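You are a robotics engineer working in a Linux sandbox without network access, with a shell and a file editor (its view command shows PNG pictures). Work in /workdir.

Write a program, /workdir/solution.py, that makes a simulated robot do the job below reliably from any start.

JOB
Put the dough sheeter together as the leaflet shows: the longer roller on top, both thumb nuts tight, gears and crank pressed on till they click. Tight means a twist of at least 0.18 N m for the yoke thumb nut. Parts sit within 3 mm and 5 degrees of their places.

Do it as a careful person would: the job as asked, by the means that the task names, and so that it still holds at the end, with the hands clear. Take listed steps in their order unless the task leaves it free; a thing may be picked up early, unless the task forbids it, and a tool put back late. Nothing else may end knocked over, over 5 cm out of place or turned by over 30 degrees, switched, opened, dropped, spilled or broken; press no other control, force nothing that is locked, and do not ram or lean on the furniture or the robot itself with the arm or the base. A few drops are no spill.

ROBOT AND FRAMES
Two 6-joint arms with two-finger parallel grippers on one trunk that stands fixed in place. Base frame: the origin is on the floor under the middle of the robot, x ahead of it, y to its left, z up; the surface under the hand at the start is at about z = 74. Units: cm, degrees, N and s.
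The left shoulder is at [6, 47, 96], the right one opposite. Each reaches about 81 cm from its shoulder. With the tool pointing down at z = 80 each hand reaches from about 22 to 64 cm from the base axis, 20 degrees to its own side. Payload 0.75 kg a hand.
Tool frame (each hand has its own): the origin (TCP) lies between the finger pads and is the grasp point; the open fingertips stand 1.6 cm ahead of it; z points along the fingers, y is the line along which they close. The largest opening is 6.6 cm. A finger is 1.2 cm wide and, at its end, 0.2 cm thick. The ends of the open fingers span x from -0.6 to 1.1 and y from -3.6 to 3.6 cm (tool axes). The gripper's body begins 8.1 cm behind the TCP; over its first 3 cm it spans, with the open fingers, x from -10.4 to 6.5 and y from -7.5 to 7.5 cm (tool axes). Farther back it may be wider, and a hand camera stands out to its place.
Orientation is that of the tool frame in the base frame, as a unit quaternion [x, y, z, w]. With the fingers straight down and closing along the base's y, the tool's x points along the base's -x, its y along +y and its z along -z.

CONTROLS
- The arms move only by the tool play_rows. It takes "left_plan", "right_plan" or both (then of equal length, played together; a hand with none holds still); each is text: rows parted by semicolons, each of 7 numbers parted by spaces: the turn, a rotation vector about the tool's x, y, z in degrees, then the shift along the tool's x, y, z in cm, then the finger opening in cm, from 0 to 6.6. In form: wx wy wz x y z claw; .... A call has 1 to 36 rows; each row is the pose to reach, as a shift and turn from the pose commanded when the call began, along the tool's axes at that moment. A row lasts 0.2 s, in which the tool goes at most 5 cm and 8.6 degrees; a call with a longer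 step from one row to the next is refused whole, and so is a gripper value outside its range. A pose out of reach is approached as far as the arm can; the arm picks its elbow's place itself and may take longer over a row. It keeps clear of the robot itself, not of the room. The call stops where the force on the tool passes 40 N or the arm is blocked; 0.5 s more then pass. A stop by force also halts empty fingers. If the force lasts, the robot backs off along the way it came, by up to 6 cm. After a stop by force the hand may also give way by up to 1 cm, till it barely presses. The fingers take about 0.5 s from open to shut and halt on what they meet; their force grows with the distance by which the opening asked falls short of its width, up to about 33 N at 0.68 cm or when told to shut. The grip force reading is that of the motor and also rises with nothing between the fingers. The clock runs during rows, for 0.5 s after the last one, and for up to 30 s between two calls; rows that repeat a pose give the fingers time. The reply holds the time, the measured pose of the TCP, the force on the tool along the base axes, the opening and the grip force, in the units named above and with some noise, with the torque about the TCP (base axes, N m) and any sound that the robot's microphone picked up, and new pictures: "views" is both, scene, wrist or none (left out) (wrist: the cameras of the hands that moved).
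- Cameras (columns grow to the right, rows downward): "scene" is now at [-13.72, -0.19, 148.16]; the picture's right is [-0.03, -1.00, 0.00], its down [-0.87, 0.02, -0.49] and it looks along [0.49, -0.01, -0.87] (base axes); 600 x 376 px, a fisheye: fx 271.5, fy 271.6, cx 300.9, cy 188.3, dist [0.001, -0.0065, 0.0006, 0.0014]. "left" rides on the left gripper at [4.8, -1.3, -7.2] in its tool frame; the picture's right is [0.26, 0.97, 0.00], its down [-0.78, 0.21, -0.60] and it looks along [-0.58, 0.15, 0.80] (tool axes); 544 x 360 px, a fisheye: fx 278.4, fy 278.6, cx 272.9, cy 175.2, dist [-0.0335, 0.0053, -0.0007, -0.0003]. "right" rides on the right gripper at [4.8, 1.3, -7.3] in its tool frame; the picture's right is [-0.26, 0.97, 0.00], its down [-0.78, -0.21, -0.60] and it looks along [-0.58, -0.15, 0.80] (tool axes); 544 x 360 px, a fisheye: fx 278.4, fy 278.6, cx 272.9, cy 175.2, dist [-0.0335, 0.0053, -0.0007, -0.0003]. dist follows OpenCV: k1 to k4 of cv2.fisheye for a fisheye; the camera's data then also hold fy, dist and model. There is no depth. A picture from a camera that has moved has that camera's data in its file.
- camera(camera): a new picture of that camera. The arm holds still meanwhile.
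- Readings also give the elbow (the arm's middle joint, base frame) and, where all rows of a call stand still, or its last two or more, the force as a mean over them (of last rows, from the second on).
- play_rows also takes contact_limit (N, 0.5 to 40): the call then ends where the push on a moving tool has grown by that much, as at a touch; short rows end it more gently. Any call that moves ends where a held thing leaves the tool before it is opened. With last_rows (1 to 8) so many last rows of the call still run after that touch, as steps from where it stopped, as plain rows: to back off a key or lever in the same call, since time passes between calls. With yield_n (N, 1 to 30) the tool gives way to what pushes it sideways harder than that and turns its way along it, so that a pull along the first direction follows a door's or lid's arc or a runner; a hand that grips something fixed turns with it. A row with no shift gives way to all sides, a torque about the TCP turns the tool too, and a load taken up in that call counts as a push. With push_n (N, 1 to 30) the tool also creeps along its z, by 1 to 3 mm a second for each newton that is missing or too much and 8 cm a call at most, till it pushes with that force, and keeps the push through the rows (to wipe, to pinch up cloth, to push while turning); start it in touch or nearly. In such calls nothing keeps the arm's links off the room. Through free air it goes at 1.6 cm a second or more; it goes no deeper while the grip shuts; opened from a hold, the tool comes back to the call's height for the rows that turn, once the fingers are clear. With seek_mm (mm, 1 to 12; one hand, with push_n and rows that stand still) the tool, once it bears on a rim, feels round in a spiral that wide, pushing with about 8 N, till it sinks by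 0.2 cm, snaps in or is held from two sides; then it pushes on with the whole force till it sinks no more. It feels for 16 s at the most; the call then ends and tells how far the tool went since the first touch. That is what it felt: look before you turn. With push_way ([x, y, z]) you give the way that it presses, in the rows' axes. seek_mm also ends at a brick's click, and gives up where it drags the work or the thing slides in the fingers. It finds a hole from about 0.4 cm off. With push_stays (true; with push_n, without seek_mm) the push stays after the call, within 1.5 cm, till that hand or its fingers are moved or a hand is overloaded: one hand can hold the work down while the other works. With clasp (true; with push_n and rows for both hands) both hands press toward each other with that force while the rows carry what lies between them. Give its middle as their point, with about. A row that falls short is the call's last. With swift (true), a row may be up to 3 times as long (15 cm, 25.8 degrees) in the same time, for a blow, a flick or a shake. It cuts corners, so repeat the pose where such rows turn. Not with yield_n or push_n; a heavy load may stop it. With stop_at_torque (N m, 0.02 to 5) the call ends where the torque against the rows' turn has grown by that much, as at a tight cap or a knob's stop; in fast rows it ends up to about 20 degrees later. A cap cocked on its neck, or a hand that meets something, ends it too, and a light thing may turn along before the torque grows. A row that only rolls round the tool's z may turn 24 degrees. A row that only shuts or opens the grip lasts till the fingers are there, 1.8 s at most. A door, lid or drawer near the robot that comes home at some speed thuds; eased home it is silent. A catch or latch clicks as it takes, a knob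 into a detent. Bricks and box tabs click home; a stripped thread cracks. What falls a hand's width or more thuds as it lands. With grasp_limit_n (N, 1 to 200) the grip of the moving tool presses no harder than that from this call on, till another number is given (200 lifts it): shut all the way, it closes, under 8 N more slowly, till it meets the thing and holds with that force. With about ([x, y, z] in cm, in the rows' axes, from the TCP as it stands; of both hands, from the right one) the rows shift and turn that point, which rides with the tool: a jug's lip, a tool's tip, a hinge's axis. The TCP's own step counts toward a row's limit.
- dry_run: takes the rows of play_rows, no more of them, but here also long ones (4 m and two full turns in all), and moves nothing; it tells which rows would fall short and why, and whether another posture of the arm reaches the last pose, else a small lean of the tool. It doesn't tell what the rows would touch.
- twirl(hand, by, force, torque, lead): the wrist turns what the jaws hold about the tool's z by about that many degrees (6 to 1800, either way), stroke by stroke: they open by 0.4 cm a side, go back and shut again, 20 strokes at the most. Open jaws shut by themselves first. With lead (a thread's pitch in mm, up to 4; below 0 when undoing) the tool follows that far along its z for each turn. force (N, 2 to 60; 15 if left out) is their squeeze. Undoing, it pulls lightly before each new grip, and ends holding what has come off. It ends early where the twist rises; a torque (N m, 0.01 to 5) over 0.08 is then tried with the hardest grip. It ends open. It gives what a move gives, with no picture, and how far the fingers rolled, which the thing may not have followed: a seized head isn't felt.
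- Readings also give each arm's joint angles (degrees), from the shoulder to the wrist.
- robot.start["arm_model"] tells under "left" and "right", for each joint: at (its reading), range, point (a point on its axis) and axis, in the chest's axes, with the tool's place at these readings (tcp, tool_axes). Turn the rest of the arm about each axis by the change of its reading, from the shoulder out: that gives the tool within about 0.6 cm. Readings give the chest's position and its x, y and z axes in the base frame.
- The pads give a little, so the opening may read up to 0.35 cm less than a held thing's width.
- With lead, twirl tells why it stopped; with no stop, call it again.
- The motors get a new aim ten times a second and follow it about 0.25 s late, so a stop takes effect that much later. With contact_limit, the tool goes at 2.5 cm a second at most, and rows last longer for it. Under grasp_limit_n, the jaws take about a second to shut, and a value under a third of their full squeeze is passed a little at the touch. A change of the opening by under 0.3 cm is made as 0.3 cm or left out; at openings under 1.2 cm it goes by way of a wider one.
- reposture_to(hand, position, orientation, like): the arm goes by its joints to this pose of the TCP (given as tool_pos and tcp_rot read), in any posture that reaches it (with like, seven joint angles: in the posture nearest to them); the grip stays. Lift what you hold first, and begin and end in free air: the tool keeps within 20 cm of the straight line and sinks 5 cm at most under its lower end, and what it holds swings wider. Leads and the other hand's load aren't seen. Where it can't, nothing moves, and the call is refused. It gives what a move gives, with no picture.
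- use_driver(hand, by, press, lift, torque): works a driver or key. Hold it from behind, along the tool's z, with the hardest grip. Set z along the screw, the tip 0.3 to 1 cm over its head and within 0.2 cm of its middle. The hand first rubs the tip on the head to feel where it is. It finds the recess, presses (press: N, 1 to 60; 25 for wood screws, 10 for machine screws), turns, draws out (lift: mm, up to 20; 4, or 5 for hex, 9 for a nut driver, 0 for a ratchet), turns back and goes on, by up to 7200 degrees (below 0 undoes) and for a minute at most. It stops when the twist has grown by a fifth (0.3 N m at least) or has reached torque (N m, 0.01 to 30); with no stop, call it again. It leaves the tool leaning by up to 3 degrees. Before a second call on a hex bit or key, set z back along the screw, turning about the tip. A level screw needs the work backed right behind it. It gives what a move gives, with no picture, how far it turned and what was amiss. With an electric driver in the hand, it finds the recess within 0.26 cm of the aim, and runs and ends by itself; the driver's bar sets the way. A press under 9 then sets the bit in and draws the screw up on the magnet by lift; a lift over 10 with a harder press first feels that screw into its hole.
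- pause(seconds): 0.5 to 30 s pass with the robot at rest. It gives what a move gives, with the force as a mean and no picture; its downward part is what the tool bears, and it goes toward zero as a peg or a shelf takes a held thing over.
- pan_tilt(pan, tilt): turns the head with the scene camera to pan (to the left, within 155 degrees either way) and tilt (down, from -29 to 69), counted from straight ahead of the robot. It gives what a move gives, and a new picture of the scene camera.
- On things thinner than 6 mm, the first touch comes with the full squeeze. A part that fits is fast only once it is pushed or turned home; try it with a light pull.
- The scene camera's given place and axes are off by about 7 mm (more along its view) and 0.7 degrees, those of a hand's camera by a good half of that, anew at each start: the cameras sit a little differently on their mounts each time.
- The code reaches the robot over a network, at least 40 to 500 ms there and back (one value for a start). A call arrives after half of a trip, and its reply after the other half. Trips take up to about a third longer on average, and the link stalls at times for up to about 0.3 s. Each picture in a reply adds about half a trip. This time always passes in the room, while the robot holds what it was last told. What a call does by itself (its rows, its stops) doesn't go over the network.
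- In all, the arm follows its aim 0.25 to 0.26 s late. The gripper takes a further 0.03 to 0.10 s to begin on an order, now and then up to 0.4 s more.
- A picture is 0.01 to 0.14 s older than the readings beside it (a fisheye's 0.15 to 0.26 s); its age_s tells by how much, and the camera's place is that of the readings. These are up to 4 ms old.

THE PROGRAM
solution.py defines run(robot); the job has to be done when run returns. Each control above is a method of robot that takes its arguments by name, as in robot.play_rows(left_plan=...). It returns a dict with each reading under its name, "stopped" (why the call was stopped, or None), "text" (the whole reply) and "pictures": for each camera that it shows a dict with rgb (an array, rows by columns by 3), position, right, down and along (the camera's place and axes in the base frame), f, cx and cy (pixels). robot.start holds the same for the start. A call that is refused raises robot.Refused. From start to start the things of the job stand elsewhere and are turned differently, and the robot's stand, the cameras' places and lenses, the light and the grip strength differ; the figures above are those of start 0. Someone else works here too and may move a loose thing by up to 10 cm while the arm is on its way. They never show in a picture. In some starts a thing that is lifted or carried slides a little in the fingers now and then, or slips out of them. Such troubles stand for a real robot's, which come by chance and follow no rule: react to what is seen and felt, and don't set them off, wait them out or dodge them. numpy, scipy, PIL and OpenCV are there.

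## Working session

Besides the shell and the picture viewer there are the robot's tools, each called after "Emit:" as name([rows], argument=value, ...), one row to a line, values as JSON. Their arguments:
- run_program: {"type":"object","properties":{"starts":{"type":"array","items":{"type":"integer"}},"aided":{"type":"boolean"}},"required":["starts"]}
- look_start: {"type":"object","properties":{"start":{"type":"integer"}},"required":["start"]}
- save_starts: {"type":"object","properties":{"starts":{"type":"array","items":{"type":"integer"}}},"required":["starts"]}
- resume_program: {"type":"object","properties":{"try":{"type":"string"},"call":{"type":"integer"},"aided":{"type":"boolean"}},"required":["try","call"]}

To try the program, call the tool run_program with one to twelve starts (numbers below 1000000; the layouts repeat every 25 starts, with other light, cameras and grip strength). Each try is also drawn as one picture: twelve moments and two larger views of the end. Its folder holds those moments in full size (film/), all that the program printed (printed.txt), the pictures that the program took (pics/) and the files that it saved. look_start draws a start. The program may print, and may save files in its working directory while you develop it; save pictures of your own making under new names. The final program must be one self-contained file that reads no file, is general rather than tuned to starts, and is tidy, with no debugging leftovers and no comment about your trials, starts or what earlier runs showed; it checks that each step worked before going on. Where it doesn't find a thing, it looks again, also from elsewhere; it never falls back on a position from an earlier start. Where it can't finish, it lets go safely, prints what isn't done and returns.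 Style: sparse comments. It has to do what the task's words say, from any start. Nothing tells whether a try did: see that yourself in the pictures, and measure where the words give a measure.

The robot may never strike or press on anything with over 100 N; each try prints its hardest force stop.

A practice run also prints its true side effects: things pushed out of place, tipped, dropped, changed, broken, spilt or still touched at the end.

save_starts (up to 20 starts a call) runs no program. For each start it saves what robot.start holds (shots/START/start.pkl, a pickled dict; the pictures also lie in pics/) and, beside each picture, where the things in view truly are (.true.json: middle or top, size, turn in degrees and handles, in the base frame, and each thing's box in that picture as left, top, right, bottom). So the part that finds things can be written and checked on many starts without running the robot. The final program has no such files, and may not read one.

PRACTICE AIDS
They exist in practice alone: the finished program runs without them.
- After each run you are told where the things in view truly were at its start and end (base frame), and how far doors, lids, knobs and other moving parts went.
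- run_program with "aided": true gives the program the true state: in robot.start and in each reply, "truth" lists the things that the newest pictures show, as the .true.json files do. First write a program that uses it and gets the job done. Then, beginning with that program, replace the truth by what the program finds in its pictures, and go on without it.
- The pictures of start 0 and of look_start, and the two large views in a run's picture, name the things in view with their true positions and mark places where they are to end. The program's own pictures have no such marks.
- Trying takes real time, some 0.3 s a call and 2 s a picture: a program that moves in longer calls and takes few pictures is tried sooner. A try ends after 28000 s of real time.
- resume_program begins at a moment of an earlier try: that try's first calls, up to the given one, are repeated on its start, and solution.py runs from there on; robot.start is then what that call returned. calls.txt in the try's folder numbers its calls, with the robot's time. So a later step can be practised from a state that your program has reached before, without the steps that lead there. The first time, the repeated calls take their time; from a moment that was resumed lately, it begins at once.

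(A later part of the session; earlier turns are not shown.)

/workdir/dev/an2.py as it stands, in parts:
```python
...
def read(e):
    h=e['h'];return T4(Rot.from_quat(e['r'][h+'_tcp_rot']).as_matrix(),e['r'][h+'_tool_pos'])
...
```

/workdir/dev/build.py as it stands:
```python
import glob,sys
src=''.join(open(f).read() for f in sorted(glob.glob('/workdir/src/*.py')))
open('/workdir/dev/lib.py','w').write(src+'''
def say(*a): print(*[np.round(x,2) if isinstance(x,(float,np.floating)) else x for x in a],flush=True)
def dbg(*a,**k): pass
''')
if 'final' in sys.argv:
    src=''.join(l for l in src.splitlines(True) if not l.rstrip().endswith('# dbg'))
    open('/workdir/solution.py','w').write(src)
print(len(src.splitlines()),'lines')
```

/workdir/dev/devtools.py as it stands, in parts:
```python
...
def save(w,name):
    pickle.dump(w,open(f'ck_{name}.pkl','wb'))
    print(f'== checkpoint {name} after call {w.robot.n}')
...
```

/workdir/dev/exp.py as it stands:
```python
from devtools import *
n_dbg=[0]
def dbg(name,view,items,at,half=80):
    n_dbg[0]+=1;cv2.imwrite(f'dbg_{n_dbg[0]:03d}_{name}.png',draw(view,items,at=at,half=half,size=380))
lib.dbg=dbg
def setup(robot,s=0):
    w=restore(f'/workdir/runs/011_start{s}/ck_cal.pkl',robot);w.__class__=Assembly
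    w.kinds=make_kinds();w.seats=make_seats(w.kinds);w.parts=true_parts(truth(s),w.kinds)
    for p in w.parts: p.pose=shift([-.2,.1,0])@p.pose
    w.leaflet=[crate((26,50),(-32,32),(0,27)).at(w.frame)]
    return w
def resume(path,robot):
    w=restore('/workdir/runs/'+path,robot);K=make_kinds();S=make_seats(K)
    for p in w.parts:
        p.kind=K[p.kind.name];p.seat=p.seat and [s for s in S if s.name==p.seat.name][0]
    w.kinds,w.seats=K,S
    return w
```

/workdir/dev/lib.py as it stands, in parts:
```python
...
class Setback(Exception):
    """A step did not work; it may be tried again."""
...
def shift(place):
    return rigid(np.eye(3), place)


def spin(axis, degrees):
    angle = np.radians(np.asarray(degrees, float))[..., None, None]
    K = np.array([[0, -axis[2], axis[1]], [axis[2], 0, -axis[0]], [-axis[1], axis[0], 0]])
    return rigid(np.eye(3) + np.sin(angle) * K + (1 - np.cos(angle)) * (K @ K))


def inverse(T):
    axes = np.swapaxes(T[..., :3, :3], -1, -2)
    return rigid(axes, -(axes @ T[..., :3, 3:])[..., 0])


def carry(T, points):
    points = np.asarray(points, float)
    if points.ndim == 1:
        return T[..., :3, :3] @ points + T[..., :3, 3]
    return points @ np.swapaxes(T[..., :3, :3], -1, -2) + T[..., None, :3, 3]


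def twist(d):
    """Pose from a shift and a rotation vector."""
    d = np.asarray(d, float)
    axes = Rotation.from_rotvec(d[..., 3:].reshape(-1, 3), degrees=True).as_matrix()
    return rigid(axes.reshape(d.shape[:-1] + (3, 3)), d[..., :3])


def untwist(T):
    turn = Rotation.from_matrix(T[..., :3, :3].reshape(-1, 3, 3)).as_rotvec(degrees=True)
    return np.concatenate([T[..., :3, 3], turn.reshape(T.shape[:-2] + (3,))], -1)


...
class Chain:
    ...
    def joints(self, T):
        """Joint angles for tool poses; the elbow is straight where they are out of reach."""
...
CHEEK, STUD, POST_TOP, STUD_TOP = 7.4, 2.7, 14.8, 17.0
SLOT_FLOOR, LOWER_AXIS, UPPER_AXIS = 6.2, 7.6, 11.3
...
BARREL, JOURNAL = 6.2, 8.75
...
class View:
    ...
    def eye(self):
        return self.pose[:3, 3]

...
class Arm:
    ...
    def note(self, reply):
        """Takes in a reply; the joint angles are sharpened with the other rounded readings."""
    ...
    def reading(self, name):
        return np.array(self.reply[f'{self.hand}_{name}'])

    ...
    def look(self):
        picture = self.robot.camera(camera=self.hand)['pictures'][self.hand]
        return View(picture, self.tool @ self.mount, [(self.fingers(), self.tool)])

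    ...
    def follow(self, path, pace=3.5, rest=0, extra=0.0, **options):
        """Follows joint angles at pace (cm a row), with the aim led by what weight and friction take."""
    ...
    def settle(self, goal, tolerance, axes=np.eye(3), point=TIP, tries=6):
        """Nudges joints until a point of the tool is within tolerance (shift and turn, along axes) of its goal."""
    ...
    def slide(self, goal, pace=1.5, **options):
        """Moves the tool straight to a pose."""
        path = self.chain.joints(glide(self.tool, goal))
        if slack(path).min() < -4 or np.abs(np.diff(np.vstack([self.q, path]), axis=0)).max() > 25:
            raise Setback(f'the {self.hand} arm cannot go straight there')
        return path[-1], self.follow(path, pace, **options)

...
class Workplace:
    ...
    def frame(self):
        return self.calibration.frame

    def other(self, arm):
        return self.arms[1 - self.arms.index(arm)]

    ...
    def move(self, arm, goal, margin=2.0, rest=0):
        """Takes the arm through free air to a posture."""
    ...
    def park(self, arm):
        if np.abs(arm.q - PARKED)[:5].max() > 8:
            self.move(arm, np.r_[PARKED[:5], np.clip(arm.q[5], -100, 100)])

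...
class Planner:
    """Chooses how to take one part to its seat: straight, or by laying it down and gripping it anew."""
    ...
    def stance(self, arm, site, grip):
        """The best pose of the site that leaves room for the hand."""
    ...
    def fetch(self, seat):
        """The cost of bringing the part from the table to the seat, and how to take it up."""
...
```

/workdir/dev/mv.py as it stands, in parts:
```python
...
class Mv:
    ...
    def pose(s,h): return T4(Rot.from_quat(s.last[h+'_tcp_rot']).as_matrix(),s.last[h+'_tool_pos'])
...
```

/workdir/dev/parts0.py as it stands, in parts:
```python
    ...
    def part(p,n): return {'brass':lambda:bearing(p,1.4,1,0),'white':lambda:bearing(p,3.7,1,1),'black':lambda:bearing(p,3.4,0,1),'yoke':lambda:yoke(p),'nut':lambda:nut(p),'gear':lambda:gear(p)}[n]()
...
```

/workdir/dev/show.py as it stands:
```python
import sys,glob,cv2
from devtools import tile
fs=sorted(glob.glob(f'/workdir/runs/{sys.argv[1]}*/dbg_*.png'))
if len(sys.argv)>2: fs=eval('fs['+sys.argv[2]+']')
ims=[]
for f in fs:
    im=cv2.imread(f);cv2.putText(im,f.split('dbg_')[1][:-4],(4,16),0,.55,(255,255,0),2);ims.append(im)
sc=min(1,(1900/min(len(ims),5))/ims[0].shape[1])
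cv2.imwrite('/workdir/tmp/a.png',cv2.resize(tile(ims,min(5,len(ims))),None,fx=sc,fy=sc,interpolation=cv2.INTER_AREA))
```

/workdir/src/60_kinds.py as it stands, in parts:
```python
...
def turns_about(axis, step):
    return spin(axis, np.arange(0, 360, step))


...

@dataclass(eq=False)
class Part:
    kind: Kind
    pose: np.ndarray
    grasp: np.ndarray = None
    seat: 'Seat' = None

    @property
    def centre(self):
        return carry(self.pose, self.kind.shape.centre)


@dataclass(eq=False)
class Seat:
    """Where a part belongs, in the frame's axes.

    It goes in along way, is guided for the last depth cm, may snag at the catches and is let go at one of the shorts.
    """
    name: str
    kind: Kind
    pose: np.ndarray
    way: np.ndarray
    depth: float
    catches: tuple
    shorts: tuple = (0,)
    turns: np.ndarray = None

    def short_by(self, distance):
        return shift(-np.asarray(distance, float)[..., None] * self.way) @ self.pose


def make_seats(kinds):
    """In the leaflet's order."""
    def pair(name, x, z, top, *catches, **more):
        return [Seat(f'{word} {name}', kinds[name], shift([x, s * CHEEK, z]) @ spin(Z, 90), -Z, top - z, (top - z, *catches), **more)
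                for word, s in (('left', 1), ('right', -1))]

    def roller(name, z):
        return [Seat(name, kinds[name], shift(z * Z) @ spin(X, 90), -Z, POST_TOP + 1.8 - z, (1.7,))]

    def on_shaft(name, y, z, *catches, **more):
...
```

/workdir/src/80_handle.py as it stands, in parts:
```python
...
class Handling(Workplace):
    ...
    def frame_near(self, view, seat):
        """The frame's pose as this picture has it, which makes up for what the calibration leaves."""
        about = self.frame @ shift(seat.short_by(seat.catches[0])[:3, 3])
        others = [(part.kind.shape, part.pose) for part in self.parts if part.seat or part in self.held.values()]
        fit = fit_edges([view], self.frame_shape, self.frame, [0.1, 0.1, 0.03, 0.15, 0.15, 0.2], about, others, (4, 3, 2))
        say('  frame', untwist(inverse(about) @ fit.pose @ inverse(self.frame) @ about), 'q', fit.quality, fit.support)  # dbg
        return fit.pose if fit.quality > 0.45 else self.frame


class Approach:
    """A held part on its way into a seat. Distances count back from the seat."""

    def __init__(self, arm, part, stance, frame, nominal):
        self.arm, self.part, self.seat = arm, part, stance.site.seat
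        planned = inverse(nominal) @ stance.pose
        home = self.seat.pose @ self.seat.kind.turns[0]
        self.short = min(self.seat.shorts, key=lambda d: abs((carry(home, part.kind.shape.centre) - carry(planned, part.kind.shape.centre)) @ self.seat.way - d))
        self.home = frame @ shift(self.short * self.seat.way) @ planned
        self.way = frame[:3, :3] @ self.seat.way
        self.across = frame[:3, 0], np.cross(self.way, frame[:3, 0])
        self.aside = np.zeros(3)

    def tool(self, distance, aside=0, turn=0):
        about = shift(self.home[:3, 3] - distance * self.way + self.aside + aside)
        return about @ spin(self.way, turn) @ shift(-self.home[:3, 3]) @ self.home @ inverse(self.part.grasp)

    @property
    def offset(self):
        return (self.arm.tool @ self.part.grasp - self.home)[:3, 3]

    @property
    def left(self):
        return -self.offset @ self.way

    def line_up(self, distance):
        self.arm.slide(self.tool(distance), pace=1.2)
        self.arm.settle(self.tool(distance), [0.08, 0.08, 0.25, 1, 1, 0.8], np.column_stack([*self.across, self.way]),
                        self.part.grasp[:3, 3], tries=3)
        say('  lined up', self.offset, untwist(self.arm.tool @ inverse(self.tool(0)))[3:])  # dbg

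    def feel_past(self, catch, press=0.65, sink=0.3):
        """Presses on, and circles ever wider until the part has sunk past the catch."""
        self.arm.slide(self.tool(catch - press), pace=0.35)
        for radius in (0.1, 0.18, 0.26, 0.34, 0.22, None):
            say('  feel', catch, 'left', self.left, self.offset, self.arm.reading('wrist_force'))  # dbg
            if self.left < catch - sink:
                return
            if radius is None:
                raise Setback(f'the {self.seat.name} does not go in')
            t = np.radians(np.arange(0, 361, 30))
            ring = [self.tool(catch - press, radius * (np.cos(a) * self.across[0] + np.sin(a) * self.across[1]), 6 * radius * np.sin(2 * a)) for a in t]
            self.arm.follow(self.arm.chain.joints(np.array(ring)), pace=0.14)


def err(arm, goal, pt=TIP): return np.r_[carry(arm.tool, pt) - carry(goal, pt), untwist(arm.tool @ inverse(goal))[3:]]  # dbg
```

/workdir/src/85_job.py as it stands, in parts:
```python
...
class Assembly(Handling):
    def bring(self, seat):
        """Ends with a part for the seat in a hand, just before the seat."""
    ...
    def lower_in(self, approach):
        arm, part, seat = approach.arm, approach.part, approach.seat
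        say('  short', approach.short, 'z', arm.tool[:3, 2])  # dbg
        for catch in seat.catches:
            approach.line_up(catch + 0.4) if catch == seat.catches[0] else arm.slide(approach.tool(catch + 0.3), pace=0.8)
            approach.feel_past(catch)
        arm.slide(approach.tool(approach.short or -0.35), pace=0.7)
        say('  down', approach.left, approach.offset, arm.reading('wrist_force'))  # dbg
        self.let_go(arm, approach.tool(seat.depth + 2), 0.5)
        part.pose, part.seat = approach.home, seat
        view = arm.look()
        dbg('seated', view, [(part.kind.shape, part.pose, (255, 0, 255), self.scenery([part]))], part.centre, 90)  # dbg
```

View /workdir/tmp/a.png

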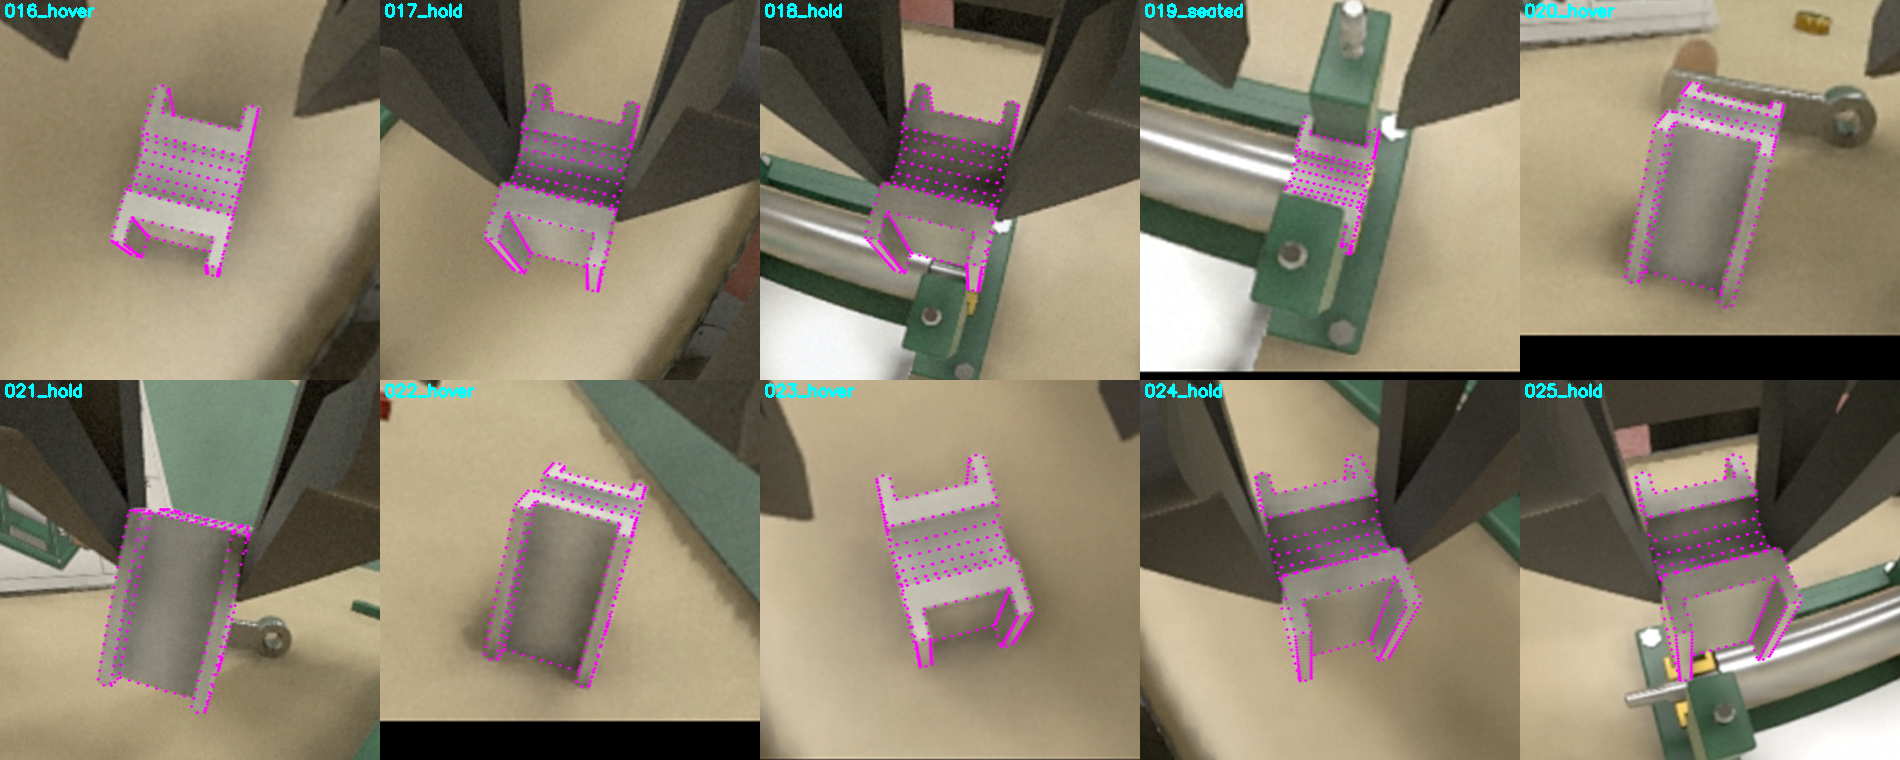

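View /workdir/start0/pics/000_scene.png

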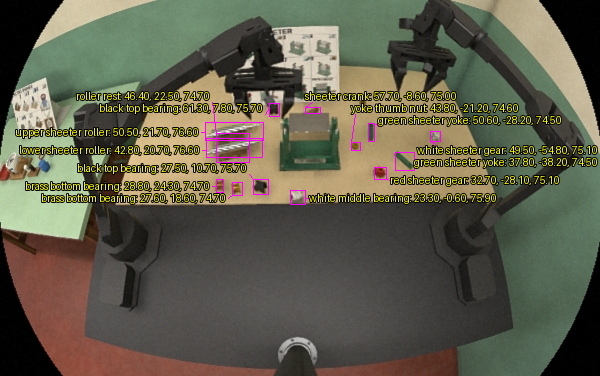

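```bash
cd /workdir; python - <<'E'
import re
p='src/60_kinds.py';s=open(p).read()
i=s.index('@dataclass(eq=False)\nclass Seat:')
s=s[:i]+'''@dataclass(eq=False)
class Catch:
    """A rim on which a part may snag, so far short of its seat.

    The part passes it leaning by a twist, and feels for the way by swaying; both are in the frame's axes.
    """
    distance: float
    sways: np.ndarray
    lean: np.ndarray = 0


@dataclass(eq=False)
class Seat:
    """Where a part belongs, in the frame's axes.

    It goes in along way, is guided for the last depth cm and is let go at one of the shorts.
    """
    name: str
    kind: Kind
    pose: np.ndarray
    way: np.ndarray
    depth: float
    catches: list
    shorts: tuple = (0,)
    turns: np.ndarray = None

    def short_by(self, distance):
        return shift(-np.asarray(distance, float)[..., None] * self.way) @ self.pose


def make_seats(kinds):
    """In the leaflet's order."""
    x, y, z, roll, pitch, yaw = np.eye(6)

    def pair(name, place, level, top, last=None, **more):
        return [Seat(f'{word} {name}', kinds[name], shift([place, s * CHEEK, level]) @ spin(Z, 90), -Z, top - level,
                     [Catch(top - level, np.array([x, y, 6 * yaw]))] + ([last(s)] if last else []), **more)
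                for word, s in (('left', 1), ('right', -1))]

    def barrel_end(side):
        return Catch(1.7, np.array([0.5 * x, y, 6 * roll]), side * (0.25 * y + 1.5 * roll))

    def pin(side):
        return Catch(1.0, np.array([x, 0.5 * y + np.degrees(0.5 / STUD) * yaw, 0 * x]))

    def roller(name, level):
        return [Seat(name, kinds[name], shift(level * Z) @ spin(X, 90), -Z, POST_TOP + 1.8 - level,
                     [Catch(1.7, np.array([0.5 * x, y, 3 * yaw]))])]

    def on_shaft(name, place, level, *distances, **more):
        return [Seat(name, kinds[name], shift([0, place, level]) @ spin(X, 90), Y, distances[0],
                     [Catch(d, np.array([x, z, 6 * pitch])) for d in distances], **more)]

    drops = tuple(np.arange(0, 3.6, 0.35))
    return (pair('bottom bearing', 0, SLOT_FLOOR, POST_TOP, shorts=drops) + roller('lower roller', LOWER_AXIS)
            + pair('middle bearing', 0, LOWER_AXIS, POST_TOP, barrel_end) + roller('upper roller', UPPER_AXIS)
            + pair('top bearing', 0, UPPER_AXIS, POST_TOP, barrel_end)
            + pair('yoke', 0, POST_TOP, STUD_TOP, pin) + pair('thumb nut', -STUD, POST_TOP + 1, STUD_TOP)
            + on_shaft('white gear', -JOURNAL, LOWER_AXIS, 2.0) + on_shaft('red gear', -JOURNAL, UPPER_AXIS, 3.5, 0.95)
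            + on_shaft('crank', -JOURNAL - 2.2, UPPER_AXIS, 1.3, turns=turns_about(Z, 15)))
'''
open(p,'w').write(s)

p='src/80_handle.py';s=open(p).read()
s=s.replace("seat.short_by(seat.catches[0])","seat.short_by(seat.catches[0].distance)")
i=s.index('class Approach:');j=s.index('def err(')
s=s[:i]+'''class Approach:
    """A held part on its way into a seat. Distances count back from the seat, twists are in the frame's axes."""

    def __init__(self, arm, part, stance, frame, nominal):
        self.arm, self.part, self.seat, self.frame = arm, part, stance.site.seat, frame
        planned, centre = inverse(nominal) @ stance.pose, part.kind.shape.centre
        self.short = (carry(self.seat.pose, centre) - carry(planned, centre)) @ self.seat.way
        self.home = shift(self.short * self.seat.way) @ planned
        self.origin = self.seat.pose[:3, 3]

    def tool(self, distance, sway=np.zeros(6)):
        return (self.frame @ shift(self.origin - distance * self.seat.way) @ twist(sway) @ shift(-self.origin)
                @ self.home @ inverse(self.part.grasp))

    @property
    def offset(self):
        """How the part stands off its seat, as a twist."""
        return untwist(shift(-self.origin) @ inverse(self.frame) @ self.arm.tool @ self.part.grasp @ inverse(self.home) @ shift(self.origin))

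    @property
    def left(self):
        return -self.offset[:3] @ self.seat.way

    def line_up(self, distance):
        along = np.abs(self.seat.way)
        self.arm.slide(self.tool(distance), pace=1.2)
        self.arm.settle(self.tool(distance), np.r_[0.08 + 0.17 * along, 1 - 0.2 * along], self.frame[:3, :3],
                        carry(self.part.grasp @ inverse(self.home), self.origin), tries=3)
        say('  lined up', self.offset)  # dbg

    def feel_past(self, catch, press=0.65, sink=0.3):
        """Presses on, and sways ever wider until the part has sunk past the catch."""
        lean = catch.lean + np.zeros(6)
        if self.left > catch.distance + 0.8:
            self.arm.slide(self.tool(catch.distance + 0.3, lean), pace=0.8)
        self.arm.slide(self.tool(catch.distance - press, lean), pace=0.35)
        for radius in (0.1, 0.18, 0.26, 0.34, 0.22, None):
            say('  feel', catch.distance, 'left', self.left, self.offset, self.arm.reading('wrist_force'))  # dbg
            if self.left < catch.distance - sink:
                return
            if radius is None:
                raise Setback(f'the {self.seat.name} does not go in')
            t = np.radians(np.arange(0, 361, 30))
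            sways = lean + radius * np.c_[np.cos(t), np.sin(t), np.sin(2 * t)] @ catch.sways
            self.arm.follow(self.arm.chain.joints(self.tool(catch.distance - press, sways)), pace=0.14)


'''+s[j:]
open(p,'w').write(s)

p='src/85_job.py';s=open(p).read()
s=s.replace('''        for catch in seat.catches:
            approach.line_up(catch + 0.4) if catch == seat.catches[0] else arm.slide(approach.tool(catch + 0.3), pace=0.8)
            approach.feel_past(catch)
        arm.slide(approach.tool(approach.short or -0.35), pace=0.7)''','''        approach.line_up(seat.catches[0].distance + 0.4)
        for catch in seat.catches:
            approach.feel_past(catch)
        arm.slide(approach.tool(approach.short if approach.short > 0.1 else -0.25), pace=0.7)''')
s=s.replace("part.pose, part.seat = approach.home, seat","part.pose, part.seat = self.frame @ approach.home, seat")
open(p,'w').write(s)
E
python dev/build.py; cat > solution.py <<'E'
import sys; sys.path.insert(0,'/workdir/dev')
from exp import *
def run(robot):
    w=resume('016_start0/ck_s3.pkl',robot)
    for k,seat in list(enumerate(w.seats))[4:10]:
        w.lower_in(w.bring(seat));save(w,f's{k}')
E
```

```text
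1668 lines
```

Emit:
resume_program(try="016_start0", call=115)

```text
start 0: the program crashed; ended at 532 s after 110 calls; force stops 0; side effects: none; picture: runs/017_start0/film.png
truly, at the start (base frame, cm): brass bottom bearing middle [28.8, 24.3, 74.7], turned 95.0 degrees; brass bottom bearing middle [27.6, 18.6, 74.7], turned 106.0 degrees; white middle bearing middle [52.1, 2.7, 75.9], turned 28.0 degrees; white middle bearing middle [23.3, -0.6, 75.9], turned 21.0 degrees; black top bearing middle [27.5, 10.7, 75.7], turned 163.0 degrees; black top bearing middle [61.3, 7.8, 75.7], turned -173.0 degrees; lower sheeter roller middle [42.8, 20.7, 76.6], turned 13.0 degrees; upper sheeter roller middle [50.5, 21.7, 76.6], turned -167.0 degrees; green sheeter yoke middle [50.6, -28.2, 74.5], turned -100.0 degrees; green sheeter yoke middle [37.8, -38.2, 74.5], turned -52.0 degrees; yoke thumb nut middle [66.1, -27.7, 74.6], turned -149.0 degrees; yoke thumb nut middle [43.8, -21.2, 74.6], turned 88.0 degrees; white sheeter gear middle [49.5, -54.8, 75.1], turned -161.0 degrees; red sheeter gear middle [32.7, -28.1, 75.1], turned 70.0 degrees; sheeter crank middle [57.7, -8.6, 75.0], turned 36.0 degrees; roller rest middle [46.4, 22.5, 74.7], turned -77.0 degrees
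truly, at the end (base frame, cm): brass bottom bearing middle [40.0, 2.4, 80.9], turned -90.0 degrees; white middle bearing middle [40.0, 2.4, 83.5], turned -90.0 degrees; black top bearing middle [40.0, 2.4, 87.0], turned -90.0 degrees; black top bearing middle [40.0, -12.4, 87.0], turned 90.0 degrees; lower sheeter roller middle [40.0, -6.1, 81.6], turned 0.0 degrees; upper sheeter roller middle [40.0, -6.9, 85.3], turned -180.0 degrees; green sheeter yoke middle [55.0, -31.7, 74.5], turned -98.0 degrees; green sheeter yoke middle [37.8, -38.2, 74.5], turned -52.0 degrees; yoke thumb nut middle [66.1, -27.7, 74.6], turned -149.0 degrees; yoke thumb nut middle [43.8, -21.2, 74.6], turned 88.0 degrees; white sheeter gear middle [49.5, -54.8, 75.1], turned -161.0 degrees; red sheeter gear middle [32.7, -28.1, 75.1], turned 70.0 degrees; sheeter crank middle [57.7, -8.6, 75.0], turned 36.0 degrees; dough sheeter leaflet middle [75.4, 3.5, 87.3], turned -86.0 degrees
.4  0.9  4.4]
== checkpoint s6 after call 180
right top bearing cost 21.18 left relay t 432.9 call 180
  refit [-0.06 -0.08 -0.02] [ 0.02 -0.07 -0.45] q 0.69
  at part [ 0.11 -0.01 -0.04  0.28 -0.02 -0.24] open 6.0
  width 3.47 of 3.6 z [ 0.71  0.08 -0.7 ] [-5.2  4.8  0.7]
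  lifted 3.47 [ 5.5 -5.8 -2.7] [ 0.05  0.01 -0.17  0.2  -0.12  0.17]
  hold  [-0.14  0.01 -0.03  0.05  0.04  0.  ] q 0.72 | loose [-0.13  0.   -0.06  0.21 -0.05  0.1 ] 0.72
  laid [ 0.01  0.   -0.02  0.09  0.05  0.  ] [-1.1  3.   4.2]
  refit [ 0.03  0.01 -0.04] [-0.05 -0.02 -0.83] q 0.7
right top bearing cost 0.0 right direct t 356.8 call 196
  refit [-0.07  0.01 -0.01] [-0.15  0.06  0.02] q 0.68
  at part [ 0.05  0.02 -0.1  -0.03 -0.02 -0.11] open 4.7
  width 2.21 of 2.3 z [-0.01 -0.   -1.  ] [-0.7 -3.8 -0.2]
  lifted 2.21 [-0.3  0.5 -2. ] [-0.09 -0.   -0.18 -0.16  0.33  0.21]
  hold  [ 0.   -0.02 -0.03 -0.05  0.04  0.38] q 0.61 | loose [ 0.07  0.01 -0.22 -0.29 -0.05  0.17] 0.69
  hold  [ 0.    0.   -0.04 -0.07  0.14 -0.06] q 0.63 | loose [ 0.05  0.03 -0.18 -0.35  0.15 -0.17] 0.67
  frame [-0.02  0.    0.03  0.11 -0.19  0.16] q 0.72 208.83
  short 0.0 z [-0.01 -0.01 -1.  ]
  lined up [ 0.04  0.01  3.74  0.06 -0.09  0.04]
  feel 3.5 left 2.87 [ 0.04 -0.05  2.87  0.02 -0.32 -0.01] [2.2 1.5 0.9]
  feel 1.7 left 1.21 [ 0.04 -0.11  1.21 -1.48 -0.1  -0.28] [2.4 2.4 2.3]
  down -0.14 [ 0.09 -0.1  -0.14 -0.21  0.17 -0.1 ] [-1.   0.1  8.5]
== checkpoint s7 after call 218
left yoke cost 1.43 right direct t 513.1 call 218
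  refit [-0.02  0.02 -0.  ] [ 0.    0.   -2.12] q 0.11
  at part [-0.13 -0.09  0.01  0.01  0.17 -0.13] open 4.2
  width 0.0 of 1.8 z [ 0.49 -0.11 -0.86] [-2.2 -1.3  2.5]
  lifted 0.0 [ 3.   1.4 -2.5] [-0.09 -0.04 -0.    0.38 -0.06 -0.2 ]
Traceback (most recent call last):
  File "solution.py", line 6, in run
    w.lower_in(w.bring(seat));save(w,f's{k}')
               ~~~~~~~^^^^^^
  File "/workdir/dev/lib.py", line 1645, in bring
    self.take(part, first)
    ~~~~~~~~~^^^^^^^^^^^^^
  File "/workdir/dev/lib.py", line 1540, in take
    self.check_hold(arm, arm.look())
    ~~~~~~~~~~~~~~~^^^^^^^^^^^^^^^^^
  File "/workdir/dev/lib.py", line 1547, in check_hold
    raise Setback(f'the {part.kind.name} is not in the fingers')
lib.Setback: the yoke is not in the fingers
```

```bash
cd /workdir; grep -E "cost|feel|down|lined|checkp|short" runs/017_start0/printed.txt | head -50; cd dev; python show.py 017 '-15:'
```

```text
right middle bearing cost 18.85 left relay t 275.4 call 115
right middle bearing cost 0.0 right direct t 199.2 call 127
  short 0.0 z [ 0. -0. -1.]
  lined up [ 0.04 -0.08  7.67 -0.25 -0.23  0.14]
  feel 7.2 left 6.54 [-0.05 -0.04  6.54 -0.16 -0.03 -0.08] [0.1 0.8 1.3]
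  feel 1.7 left 1.18 [-0.06 -0.05  1.18 -1.26 -0.21 -0.18] [1.1 1.7 3.1]
  down 0.02 [ 0.04 -0.    0.02 -0.14 -0.11 -0.17] [-0.2 -0.5 13.4]
== checkpoint s4 after call 144
upper roller cost 2.02 left direct t 314.9 call 144
  short -0.0 z [ 0.71  0.   -0.71]
  lined up [ 0.01 -0.08  2.13 -0.34  0.02 -0.18]
  feel 1.7 left 1.34 [ 0.1  -0.07  1.34  0.64 -0.54 -0.78] [-0.3  1.9  2.2]
  down -0.0 [ 0.01 -0.14 -0.   -0.43 -0.37  0.24] [-0.7  0.3  1. ]
== checkpoint s5 after call 162
left top bearing cost 0.29 left direct t 387.5 call 162
  short 0.0 z [ 0.26  0.   -0.96]
  lined up [-0.03 -0.06  4.   -0.17 -0.01  0.19]
  feel 3.5 left 2.94 [ 0.04 -0.03  2.94 -0.15 -0.02  0.15] [-0.6 -0.8  2. ]
  feel 1.7 left 1.23 [-0.04  0.08  1.23  1.19 -0.17 -0.07] [-0.3  0.3  2.2]
  down -0.06 [ 0.03 -0.04 -0.06  0.04  0.15  0.38] [-0.4  0.9  4.4]
== checkpoint s6 after call 180
right top bearing cost 21.18 left relay t 432.9 call 180
right top bearing cost 0.0 right direct t 356.8 call 196
  short 0.0 z [-0.01 -0.01 -1.  ]
  lined up [ 0.04  0.01  3.74  0.06 -0.09  0.04]
  feel 3.5 left 2.87 [ 0.04 -0.05  2.87  0.02 -0.32 -0.01] [2.2 1.5 0.9]
  feel 1.7 left 1.21 [ 0.04 -0.11  1.21 -1.48 -0.1  -0.28] [2.4 2.4 2.3]
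  down -0.14 [ 0.09 -0.1  -0.14 -0.21  0.17 -0.1 ] [-1.   0.1  8.5]
== checkpoint s7 after call 218
left yoke cost 1.43 right direct t 513.1 call 218
```

View /workdir/tmp/a.png

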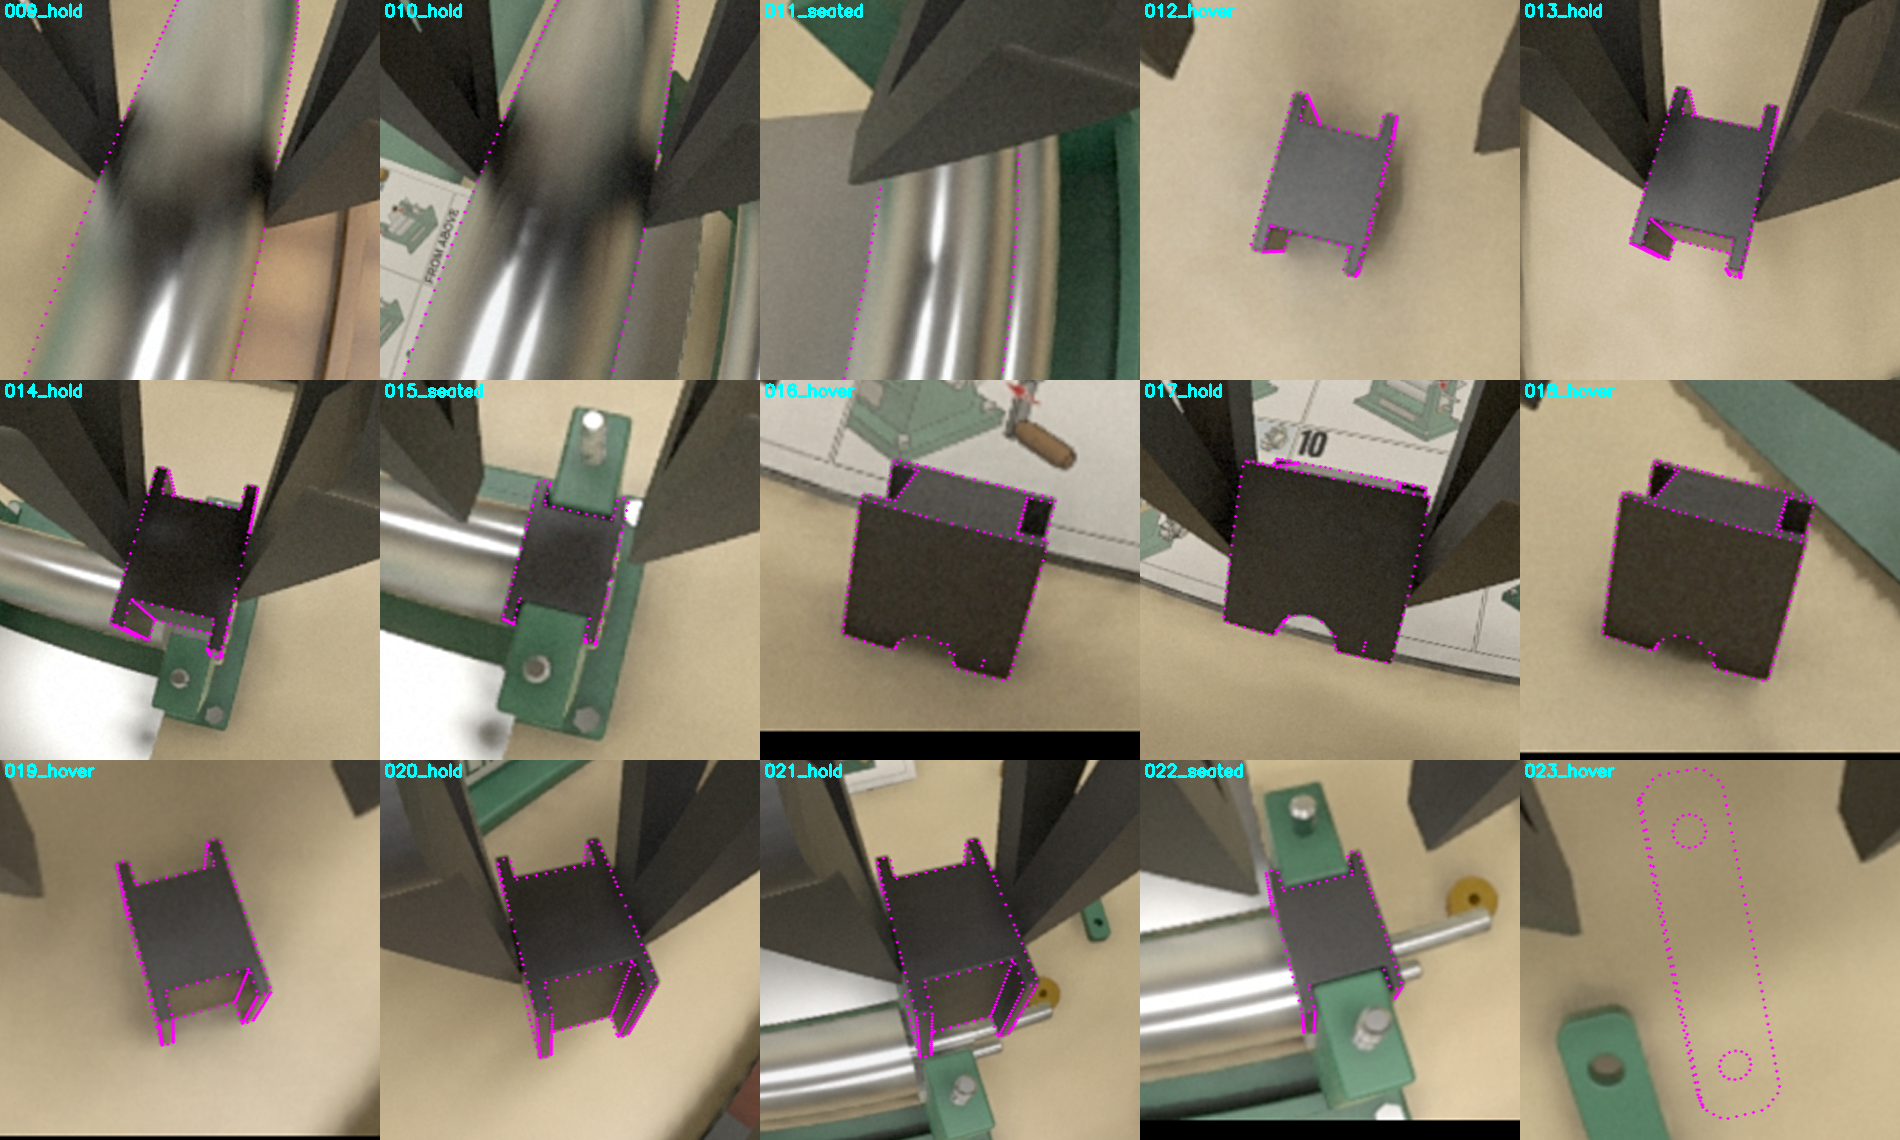

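```bash
cd /workdir; cat > solution.py <<'E'
import sys; sys.path.insert(0,'/workdir/dev')
from exp import *
def run(robot):
    w=resume('017_start0/ck_s7.pkl',robot)
    seat=w.seats[8]
    part=[p for p in w.parts if p.kind.name=='yoke'][0]
    cost,first,second=Planner(w,part).fetch(seat)
    w.park(w.other(first.arm));w.move(first.arm,first.arm.chain.joints(first.clear))
    first.arm.look()
    part.pose=shift([54.8,-31.6,74])@spin(Z,-98)@part.kind.rests[0]
    for k,seat in list(enumerate(w.seats))[8:10]:
        w.lower_in(w.bring(seat));save(w,f's{k}')
    a=w.bring(w.seats[10]);arm=a.arm
    a.line_up(1.2+.4);w.approach=a;save(w,'nut')
    say('z',arm.tool[:3,2],arm.q)
    for d in (1.0,.6):
        arm.slide(a.tool(d),pace=.3,rest=2);say(d,a.offset,arm.reading('wrist_force'))
    dbg('nut',arm.look(),[],carry(arm.tool,TIP),120)
    for i in range(6):
        r=w.robot.twirl(hand=arm.hand,by=720,force=15,torque=.3,lead=1);arm.note(r)
        say(r['text'][:300]);say(a.offset,arm.reading('wrist_force'),arm.q,r['t'])
        dbg('nut',arm.look(),[],carry(arm.tool,TIP),120)
        if r['stopped']: break
E
```

```text
(no output)
```

Emit:
resume_program(try="017_start0", call=218)

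```text
start 0: the program ran to its end; ended at 661 s after 56 calls; force stops 0; side effects: pd yoke is still touched; pd nut is still touched; picture: runs/018_start0/film.png
truly, at the start (base frame, cm): brass bottom bearing middle [28.8, 24.3, 74.7], turned 95.0 degrees; brass bottom bearing middle [27.6, 18.6, 74.7], turned 106.0 degrees; white middle bearing middle [52.1, 2.7, 75.9], turned 28.0 degrees; white middle bearing middle [23.3, -0.6, 75.9], turned 21.0 degrees; black top bearing middle [27.5, 10.7, 75.7], turned 163.0 degrees; black top bearing middle [61.3, 7.8, 75.7], turned -173.0 degrees; lower sheeter roller middle [42.8, 20.7, 76.6], turned 13.0 degrees; upper sheeter roller middle [50.5, 21.7, 76.6], turned -167.0 degrees; green sheeter yoke middle [50.6, -28.2, 74.5], turned -100.0 degrees; green sheeter yoke middle [37.8, -38.2, 74.5], turned -52.0 degrees; yoke thumb nut middle [66.1, -27.7, 74.6], turned -149.0 degrees; yoke thumb nut middle [43.8, -21.2, 74.6], turned 88.0 degrees; white sheeter gear middle [49.5, -54.8, 75.1], turned -161.0 degrees; red sheeter gear middle [32.7, -28.1, 75.1], turned 70.0 degrees; sheeter crank middle [57.7, -8.6, 75.0], turned 36.0 degrees; roller rest middle [46.4, 22.5, 74.7], turned -77.0 degrees
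truly, at the end (base frame, cm): brass bottom bearing middle [40.0, -12.4, 80.9], turned 90.0 degrees; brass bottom bearing middle [40.0, 2.4, 80.9], turned -90.0 degrees; white middle bearing middle [40.0, -12.5, 83.5], turned 90.0 degrees; white middle bearing middle [40.0, 2.4, 83.5], turned -90.0 degrees; black top bearing middle [40.0, 2.3, 87.0], turned -90.0 degrees; black top bearing middle [40.0, -12.4, 87.0], turned 90.0 degrees; lower sheeter roller middle [40.0, -6.1, 81.6], turned 0.0 degrees; upper sheeter roller middle [40.0, -6.9, 85.3], turned -180.0 degrees; green sheeter yoke middle [40.0, -12.4, 89.3], turned 90.0 degrees; green sheeter yoke middle [40.1, 2.4, 89.3], turned 88.0 degrees; yoke thumb nut middle [66.1, -27.7, 74.6], turned -149.0 degrees; yoke thumb nut middle [37.3, 2.4, 90.9], turned 132.0 degrees; white sheeter gear middle [49.5, -54.8, 75.1], turned -161.0 degrees; red sheeter gear middle [32.7, -28.1, 75.1], turned 70.0 degrees; sheeter crank middle [57.7, -8.6, 75.0], turned 36.0 degrees; roller rest middle [46.4, 22.5, 74.7], turned -77.0 degrees
 [-0.02 -0.06  0.02 -0.09 -0.   -0.06] q 0.69 162.47
  short 0.0 z [ 0.5  -0.01 -0.87]
  lined up [ 0.09  0.01  2.57  0.31 -0.34 -0.07]
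  feel 2.2 left 1.46 [-0.06 -0.07  1.46  0.01  0.07 -0.15] [ 0.2  0.9 -0.1]
  feel 1.0 left 0.33 [-0.02 -0.05  0.33  0.   -0.   -0.16] [0.2 0.9 1.1]
  down -0.01 [ 0.02  0.   -0.01  0.21 -0.19 -0.31] [0.2 1.  5.2]
== checkpoint s8 after call 240
right yoke cost 0.0 right direct t 563.0 call 240
  refit [-0.21 -0.14  0.02] [ 0.05  0.01 -0.62] q 0.75
  at part [-0.07  0.03 -0.04  0.15  0.06  0.32] open 4.2
  width 1.7 of 1.8 z [-0. -0. -1.] [-2.3 -0.8  4.2]
  lifted 1.7 [ 1.   0.5 -2.6] [-0.1  -0.07 -0.24 -0.14  0.09 -0.32]
  hold  [-0.01  0.02  0.01  0.03 -0.08  0.33] q 0.67 | loose [-0.02 -0.02  0.09  2.03 -1.04  0.12] 0.72
  hold  [ 0.   -0.    0.01 -0.04 -0.02 -0.12] q 0.67 | loose [-0.   -0.01  0.04 -0.43 -0.58 -0.26] 0.67
  frame [-0.   -0.    0.01  0.1  -0.15  0.23] q 0.76 137.16
  short 0.0 z [ 0.  0. -1.]
  lined up [-0.04 -0.02  2.54 -0.06  0.18 -0.32]
  feel 2.2 left 1.41 [-0.05 -0.02  1.41 -0.11  0.27 -0.03] [-0.2 -0.2  0.7]
  feel 1.0 left 0.36 [-0.06 -0.04  0.36 -0.08  0.19 -0.01] [0.7 0.2 1.1]
  down 0.0 [ 0.02 -0.01  0.    0.04 -0.04 -0.07] [-0.8 -0.7  5.6]
== checkpoint s9 after call 256
left thumb nut cost 0.42 right direct t 595.8 call 256
  refit [-0.1  -0.07 -0.01] [-0.01  0.03 -0.04] q 0.77
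  at part [ 0.03 -0.04 -0.03 -0.18 -0.18 -0.07] open 4.9
  width 2.48 of 2.5 z [ 0.08  0.25 -0.97] [-3.6 -2.9  1.9]
  lifted 2.48 [ 3.5  2.3 -2.7] [-0.02  0.04 -0.04  0.14 -0.04  0.1 ]
  hold  [-0.01  0.01 -0.01  0.02  0.05  0.02] q 0.69 | loose [ 0.02  0.01 -0.04  0.19  0.86  0.02] 0.69
  hold  [ 0.01  0.01 -0.01  0.05 -0.02  0.08] q 0.61 | loose [-0.06  0.   -0.03  0.4  -6.73  0.16] 0.64
  frame [-0.02 -0.01  0.03 -0.05 -0.13 -0.09] q 0.75 115.55
  lined up [ 0.02 -0.    1.42  0.11 -0.1   0.01]
== checkpoint nut after call 269
z [ 0.19  0.18 -0.97] [  59.59   37.75   59.43   -4.69   68.42 -164.05]
1.0 [-0.01 -0.04  0.77 -0.21  0.07  0.07] [-1.4 -2.2 -0.2]
0.6 [ 0.01 -0.01  0.59 -0.06  0.04  0.07] [1.2 0.7 7.4]
t: 660.7
left_tool_pos: [27.9, 48.67, 106.13]
left_tcp_rot: [0.73, 0.673, 0.085, 0.082]
left_wrist_force: [-0.3, 0.0, -0.7]
left_mean force: [0.03, -0.08, 0.19]
left_ft_torque: [0.02, 0.0, 0.01]
left_width: 5.98
left_finger_force: 0.1
left_joint angles: [-5.8, -35.7, 0.0, 122.4, 1.6, 79.7, -100.5]
l
[  0.36  -0.68  -0.48 -12.65 -10.17  64.25] [-4.1 -6.3 -1.4] [ 58.56  39.09  60.32  -4.1   67.93 128.65] 660.7
```

```bash
cd /workdir; tail -c 1800 runs/018_start0/replies.txt; grep -E "checkp" runs/018_start0/printed.txt; tail -5 runs/018_start0/calls.txt | cut -c1-300; cd dev; python show.py 018 '-10:'
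```

```text
ce: [0.3, 0.3, 0.3]
left_mean force: [0.04, 0.21, -0.01]
left_ft_torque: [0.01, 0.01, 0.0]
left_width: 5.98
left_finger_force: 0.2
left_joint angles: [-5.8, -35.7, 0.0, 122.4, 1.6, 79.7, -100.5]
left_elbow: [-6.6, 45.69, 123.78]
right_tool_pos: [36.62, 2.66, 92.23]
right_tcp_rot: [0.918, 0.367, 0.142, -0.041]
right_wrist_force: [1.2, 0.7, 7.4]
right_mean force: [0.12, 0.35, 7.35]
right_ft_torque: [-0.13, 0.07, 0.0]
right_width: 2.48
right_finger_force: 33.3
right_joint angles: [60.6, 38.3, 0.0, 60.4, -7.2, 65.7, -161.0]
right_elbow: [17.39, -26.69, 115.92]
right joints allow a turn about the tool's z of: [330.0, -10.0]
chest position: [-0.02, -0.01, 96.0]
chest axes: [[1.0, 0.0, 0.0001], [0.0, 1.0, 0.0001], [-0.0001, -0.0001, 1.0]]
head pan, tilt: [-1.6, 60.7]
--- 272 camera {'camera': 'right'}
taken
--- 273 twirl {'hand': 'right', 'by': 720, 'force': 15, 'torque': 0.3, 'lead': 1}
t: 660.7
left_tool_pos: [27.9, 48.67, 106.13]
left_tcp_rot: [0.73, 0.673, 0.085, 0.082]
left_wrist_force: [-0.3, 0.0, -0.7]
left_mean force: [0.03, -0.08, 0.19]
left_ft_torque: [0.02, 0.0, 0.01]
left_width: 5.98
left_finger_force: 0.1
left_joint angles: [-5.8, -35.7, 0.0, 122.4, 1.6, 79.7, -100.5]
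left_elbow: [-6.6, 45.69, 123.78]
right_tool_pos: [37.19, 1.96, 91.18]
right_tcp_rot: [0.57, 0.81, 0.127, 0.043]
right_wrist_force: [-4.1, -6.3, -1.4]
right_mean force: [-4.52, -6.3, -0.29]
right_ft_torque: [-0.07, 0.17, -0.02]
right_width: 2.86
right_finger_force: 14.7
right_joint angles: [59.6, 39.2, 0.0, 60.5, -6.6, 66.2, 131.7]
right_elbow: [17.9, -26.67, 115.52]
chest position: [-0.01, -0.0, 96.0]
chest axes: [[1.0, 0.0, 0.0], [0.0, 1.0, 0.0], [0.0, 0.0, 1.0]]
head pan, tilt: [-1.6, 60.7]
fingers rolled: 256.0
strokes: 2
stopped: the grip shut on nothing
--- 274 camera {'camera': 'right'}
taken
== checkpoint s8 after call 240
== checkpoint s9 after call 256
== checkpoint nut after call 269
270 637.1 s play_rows
271 638.6 s play_rows
272 638.9 s camera
273 660.7 s twirl
274 661.0 s camera
```

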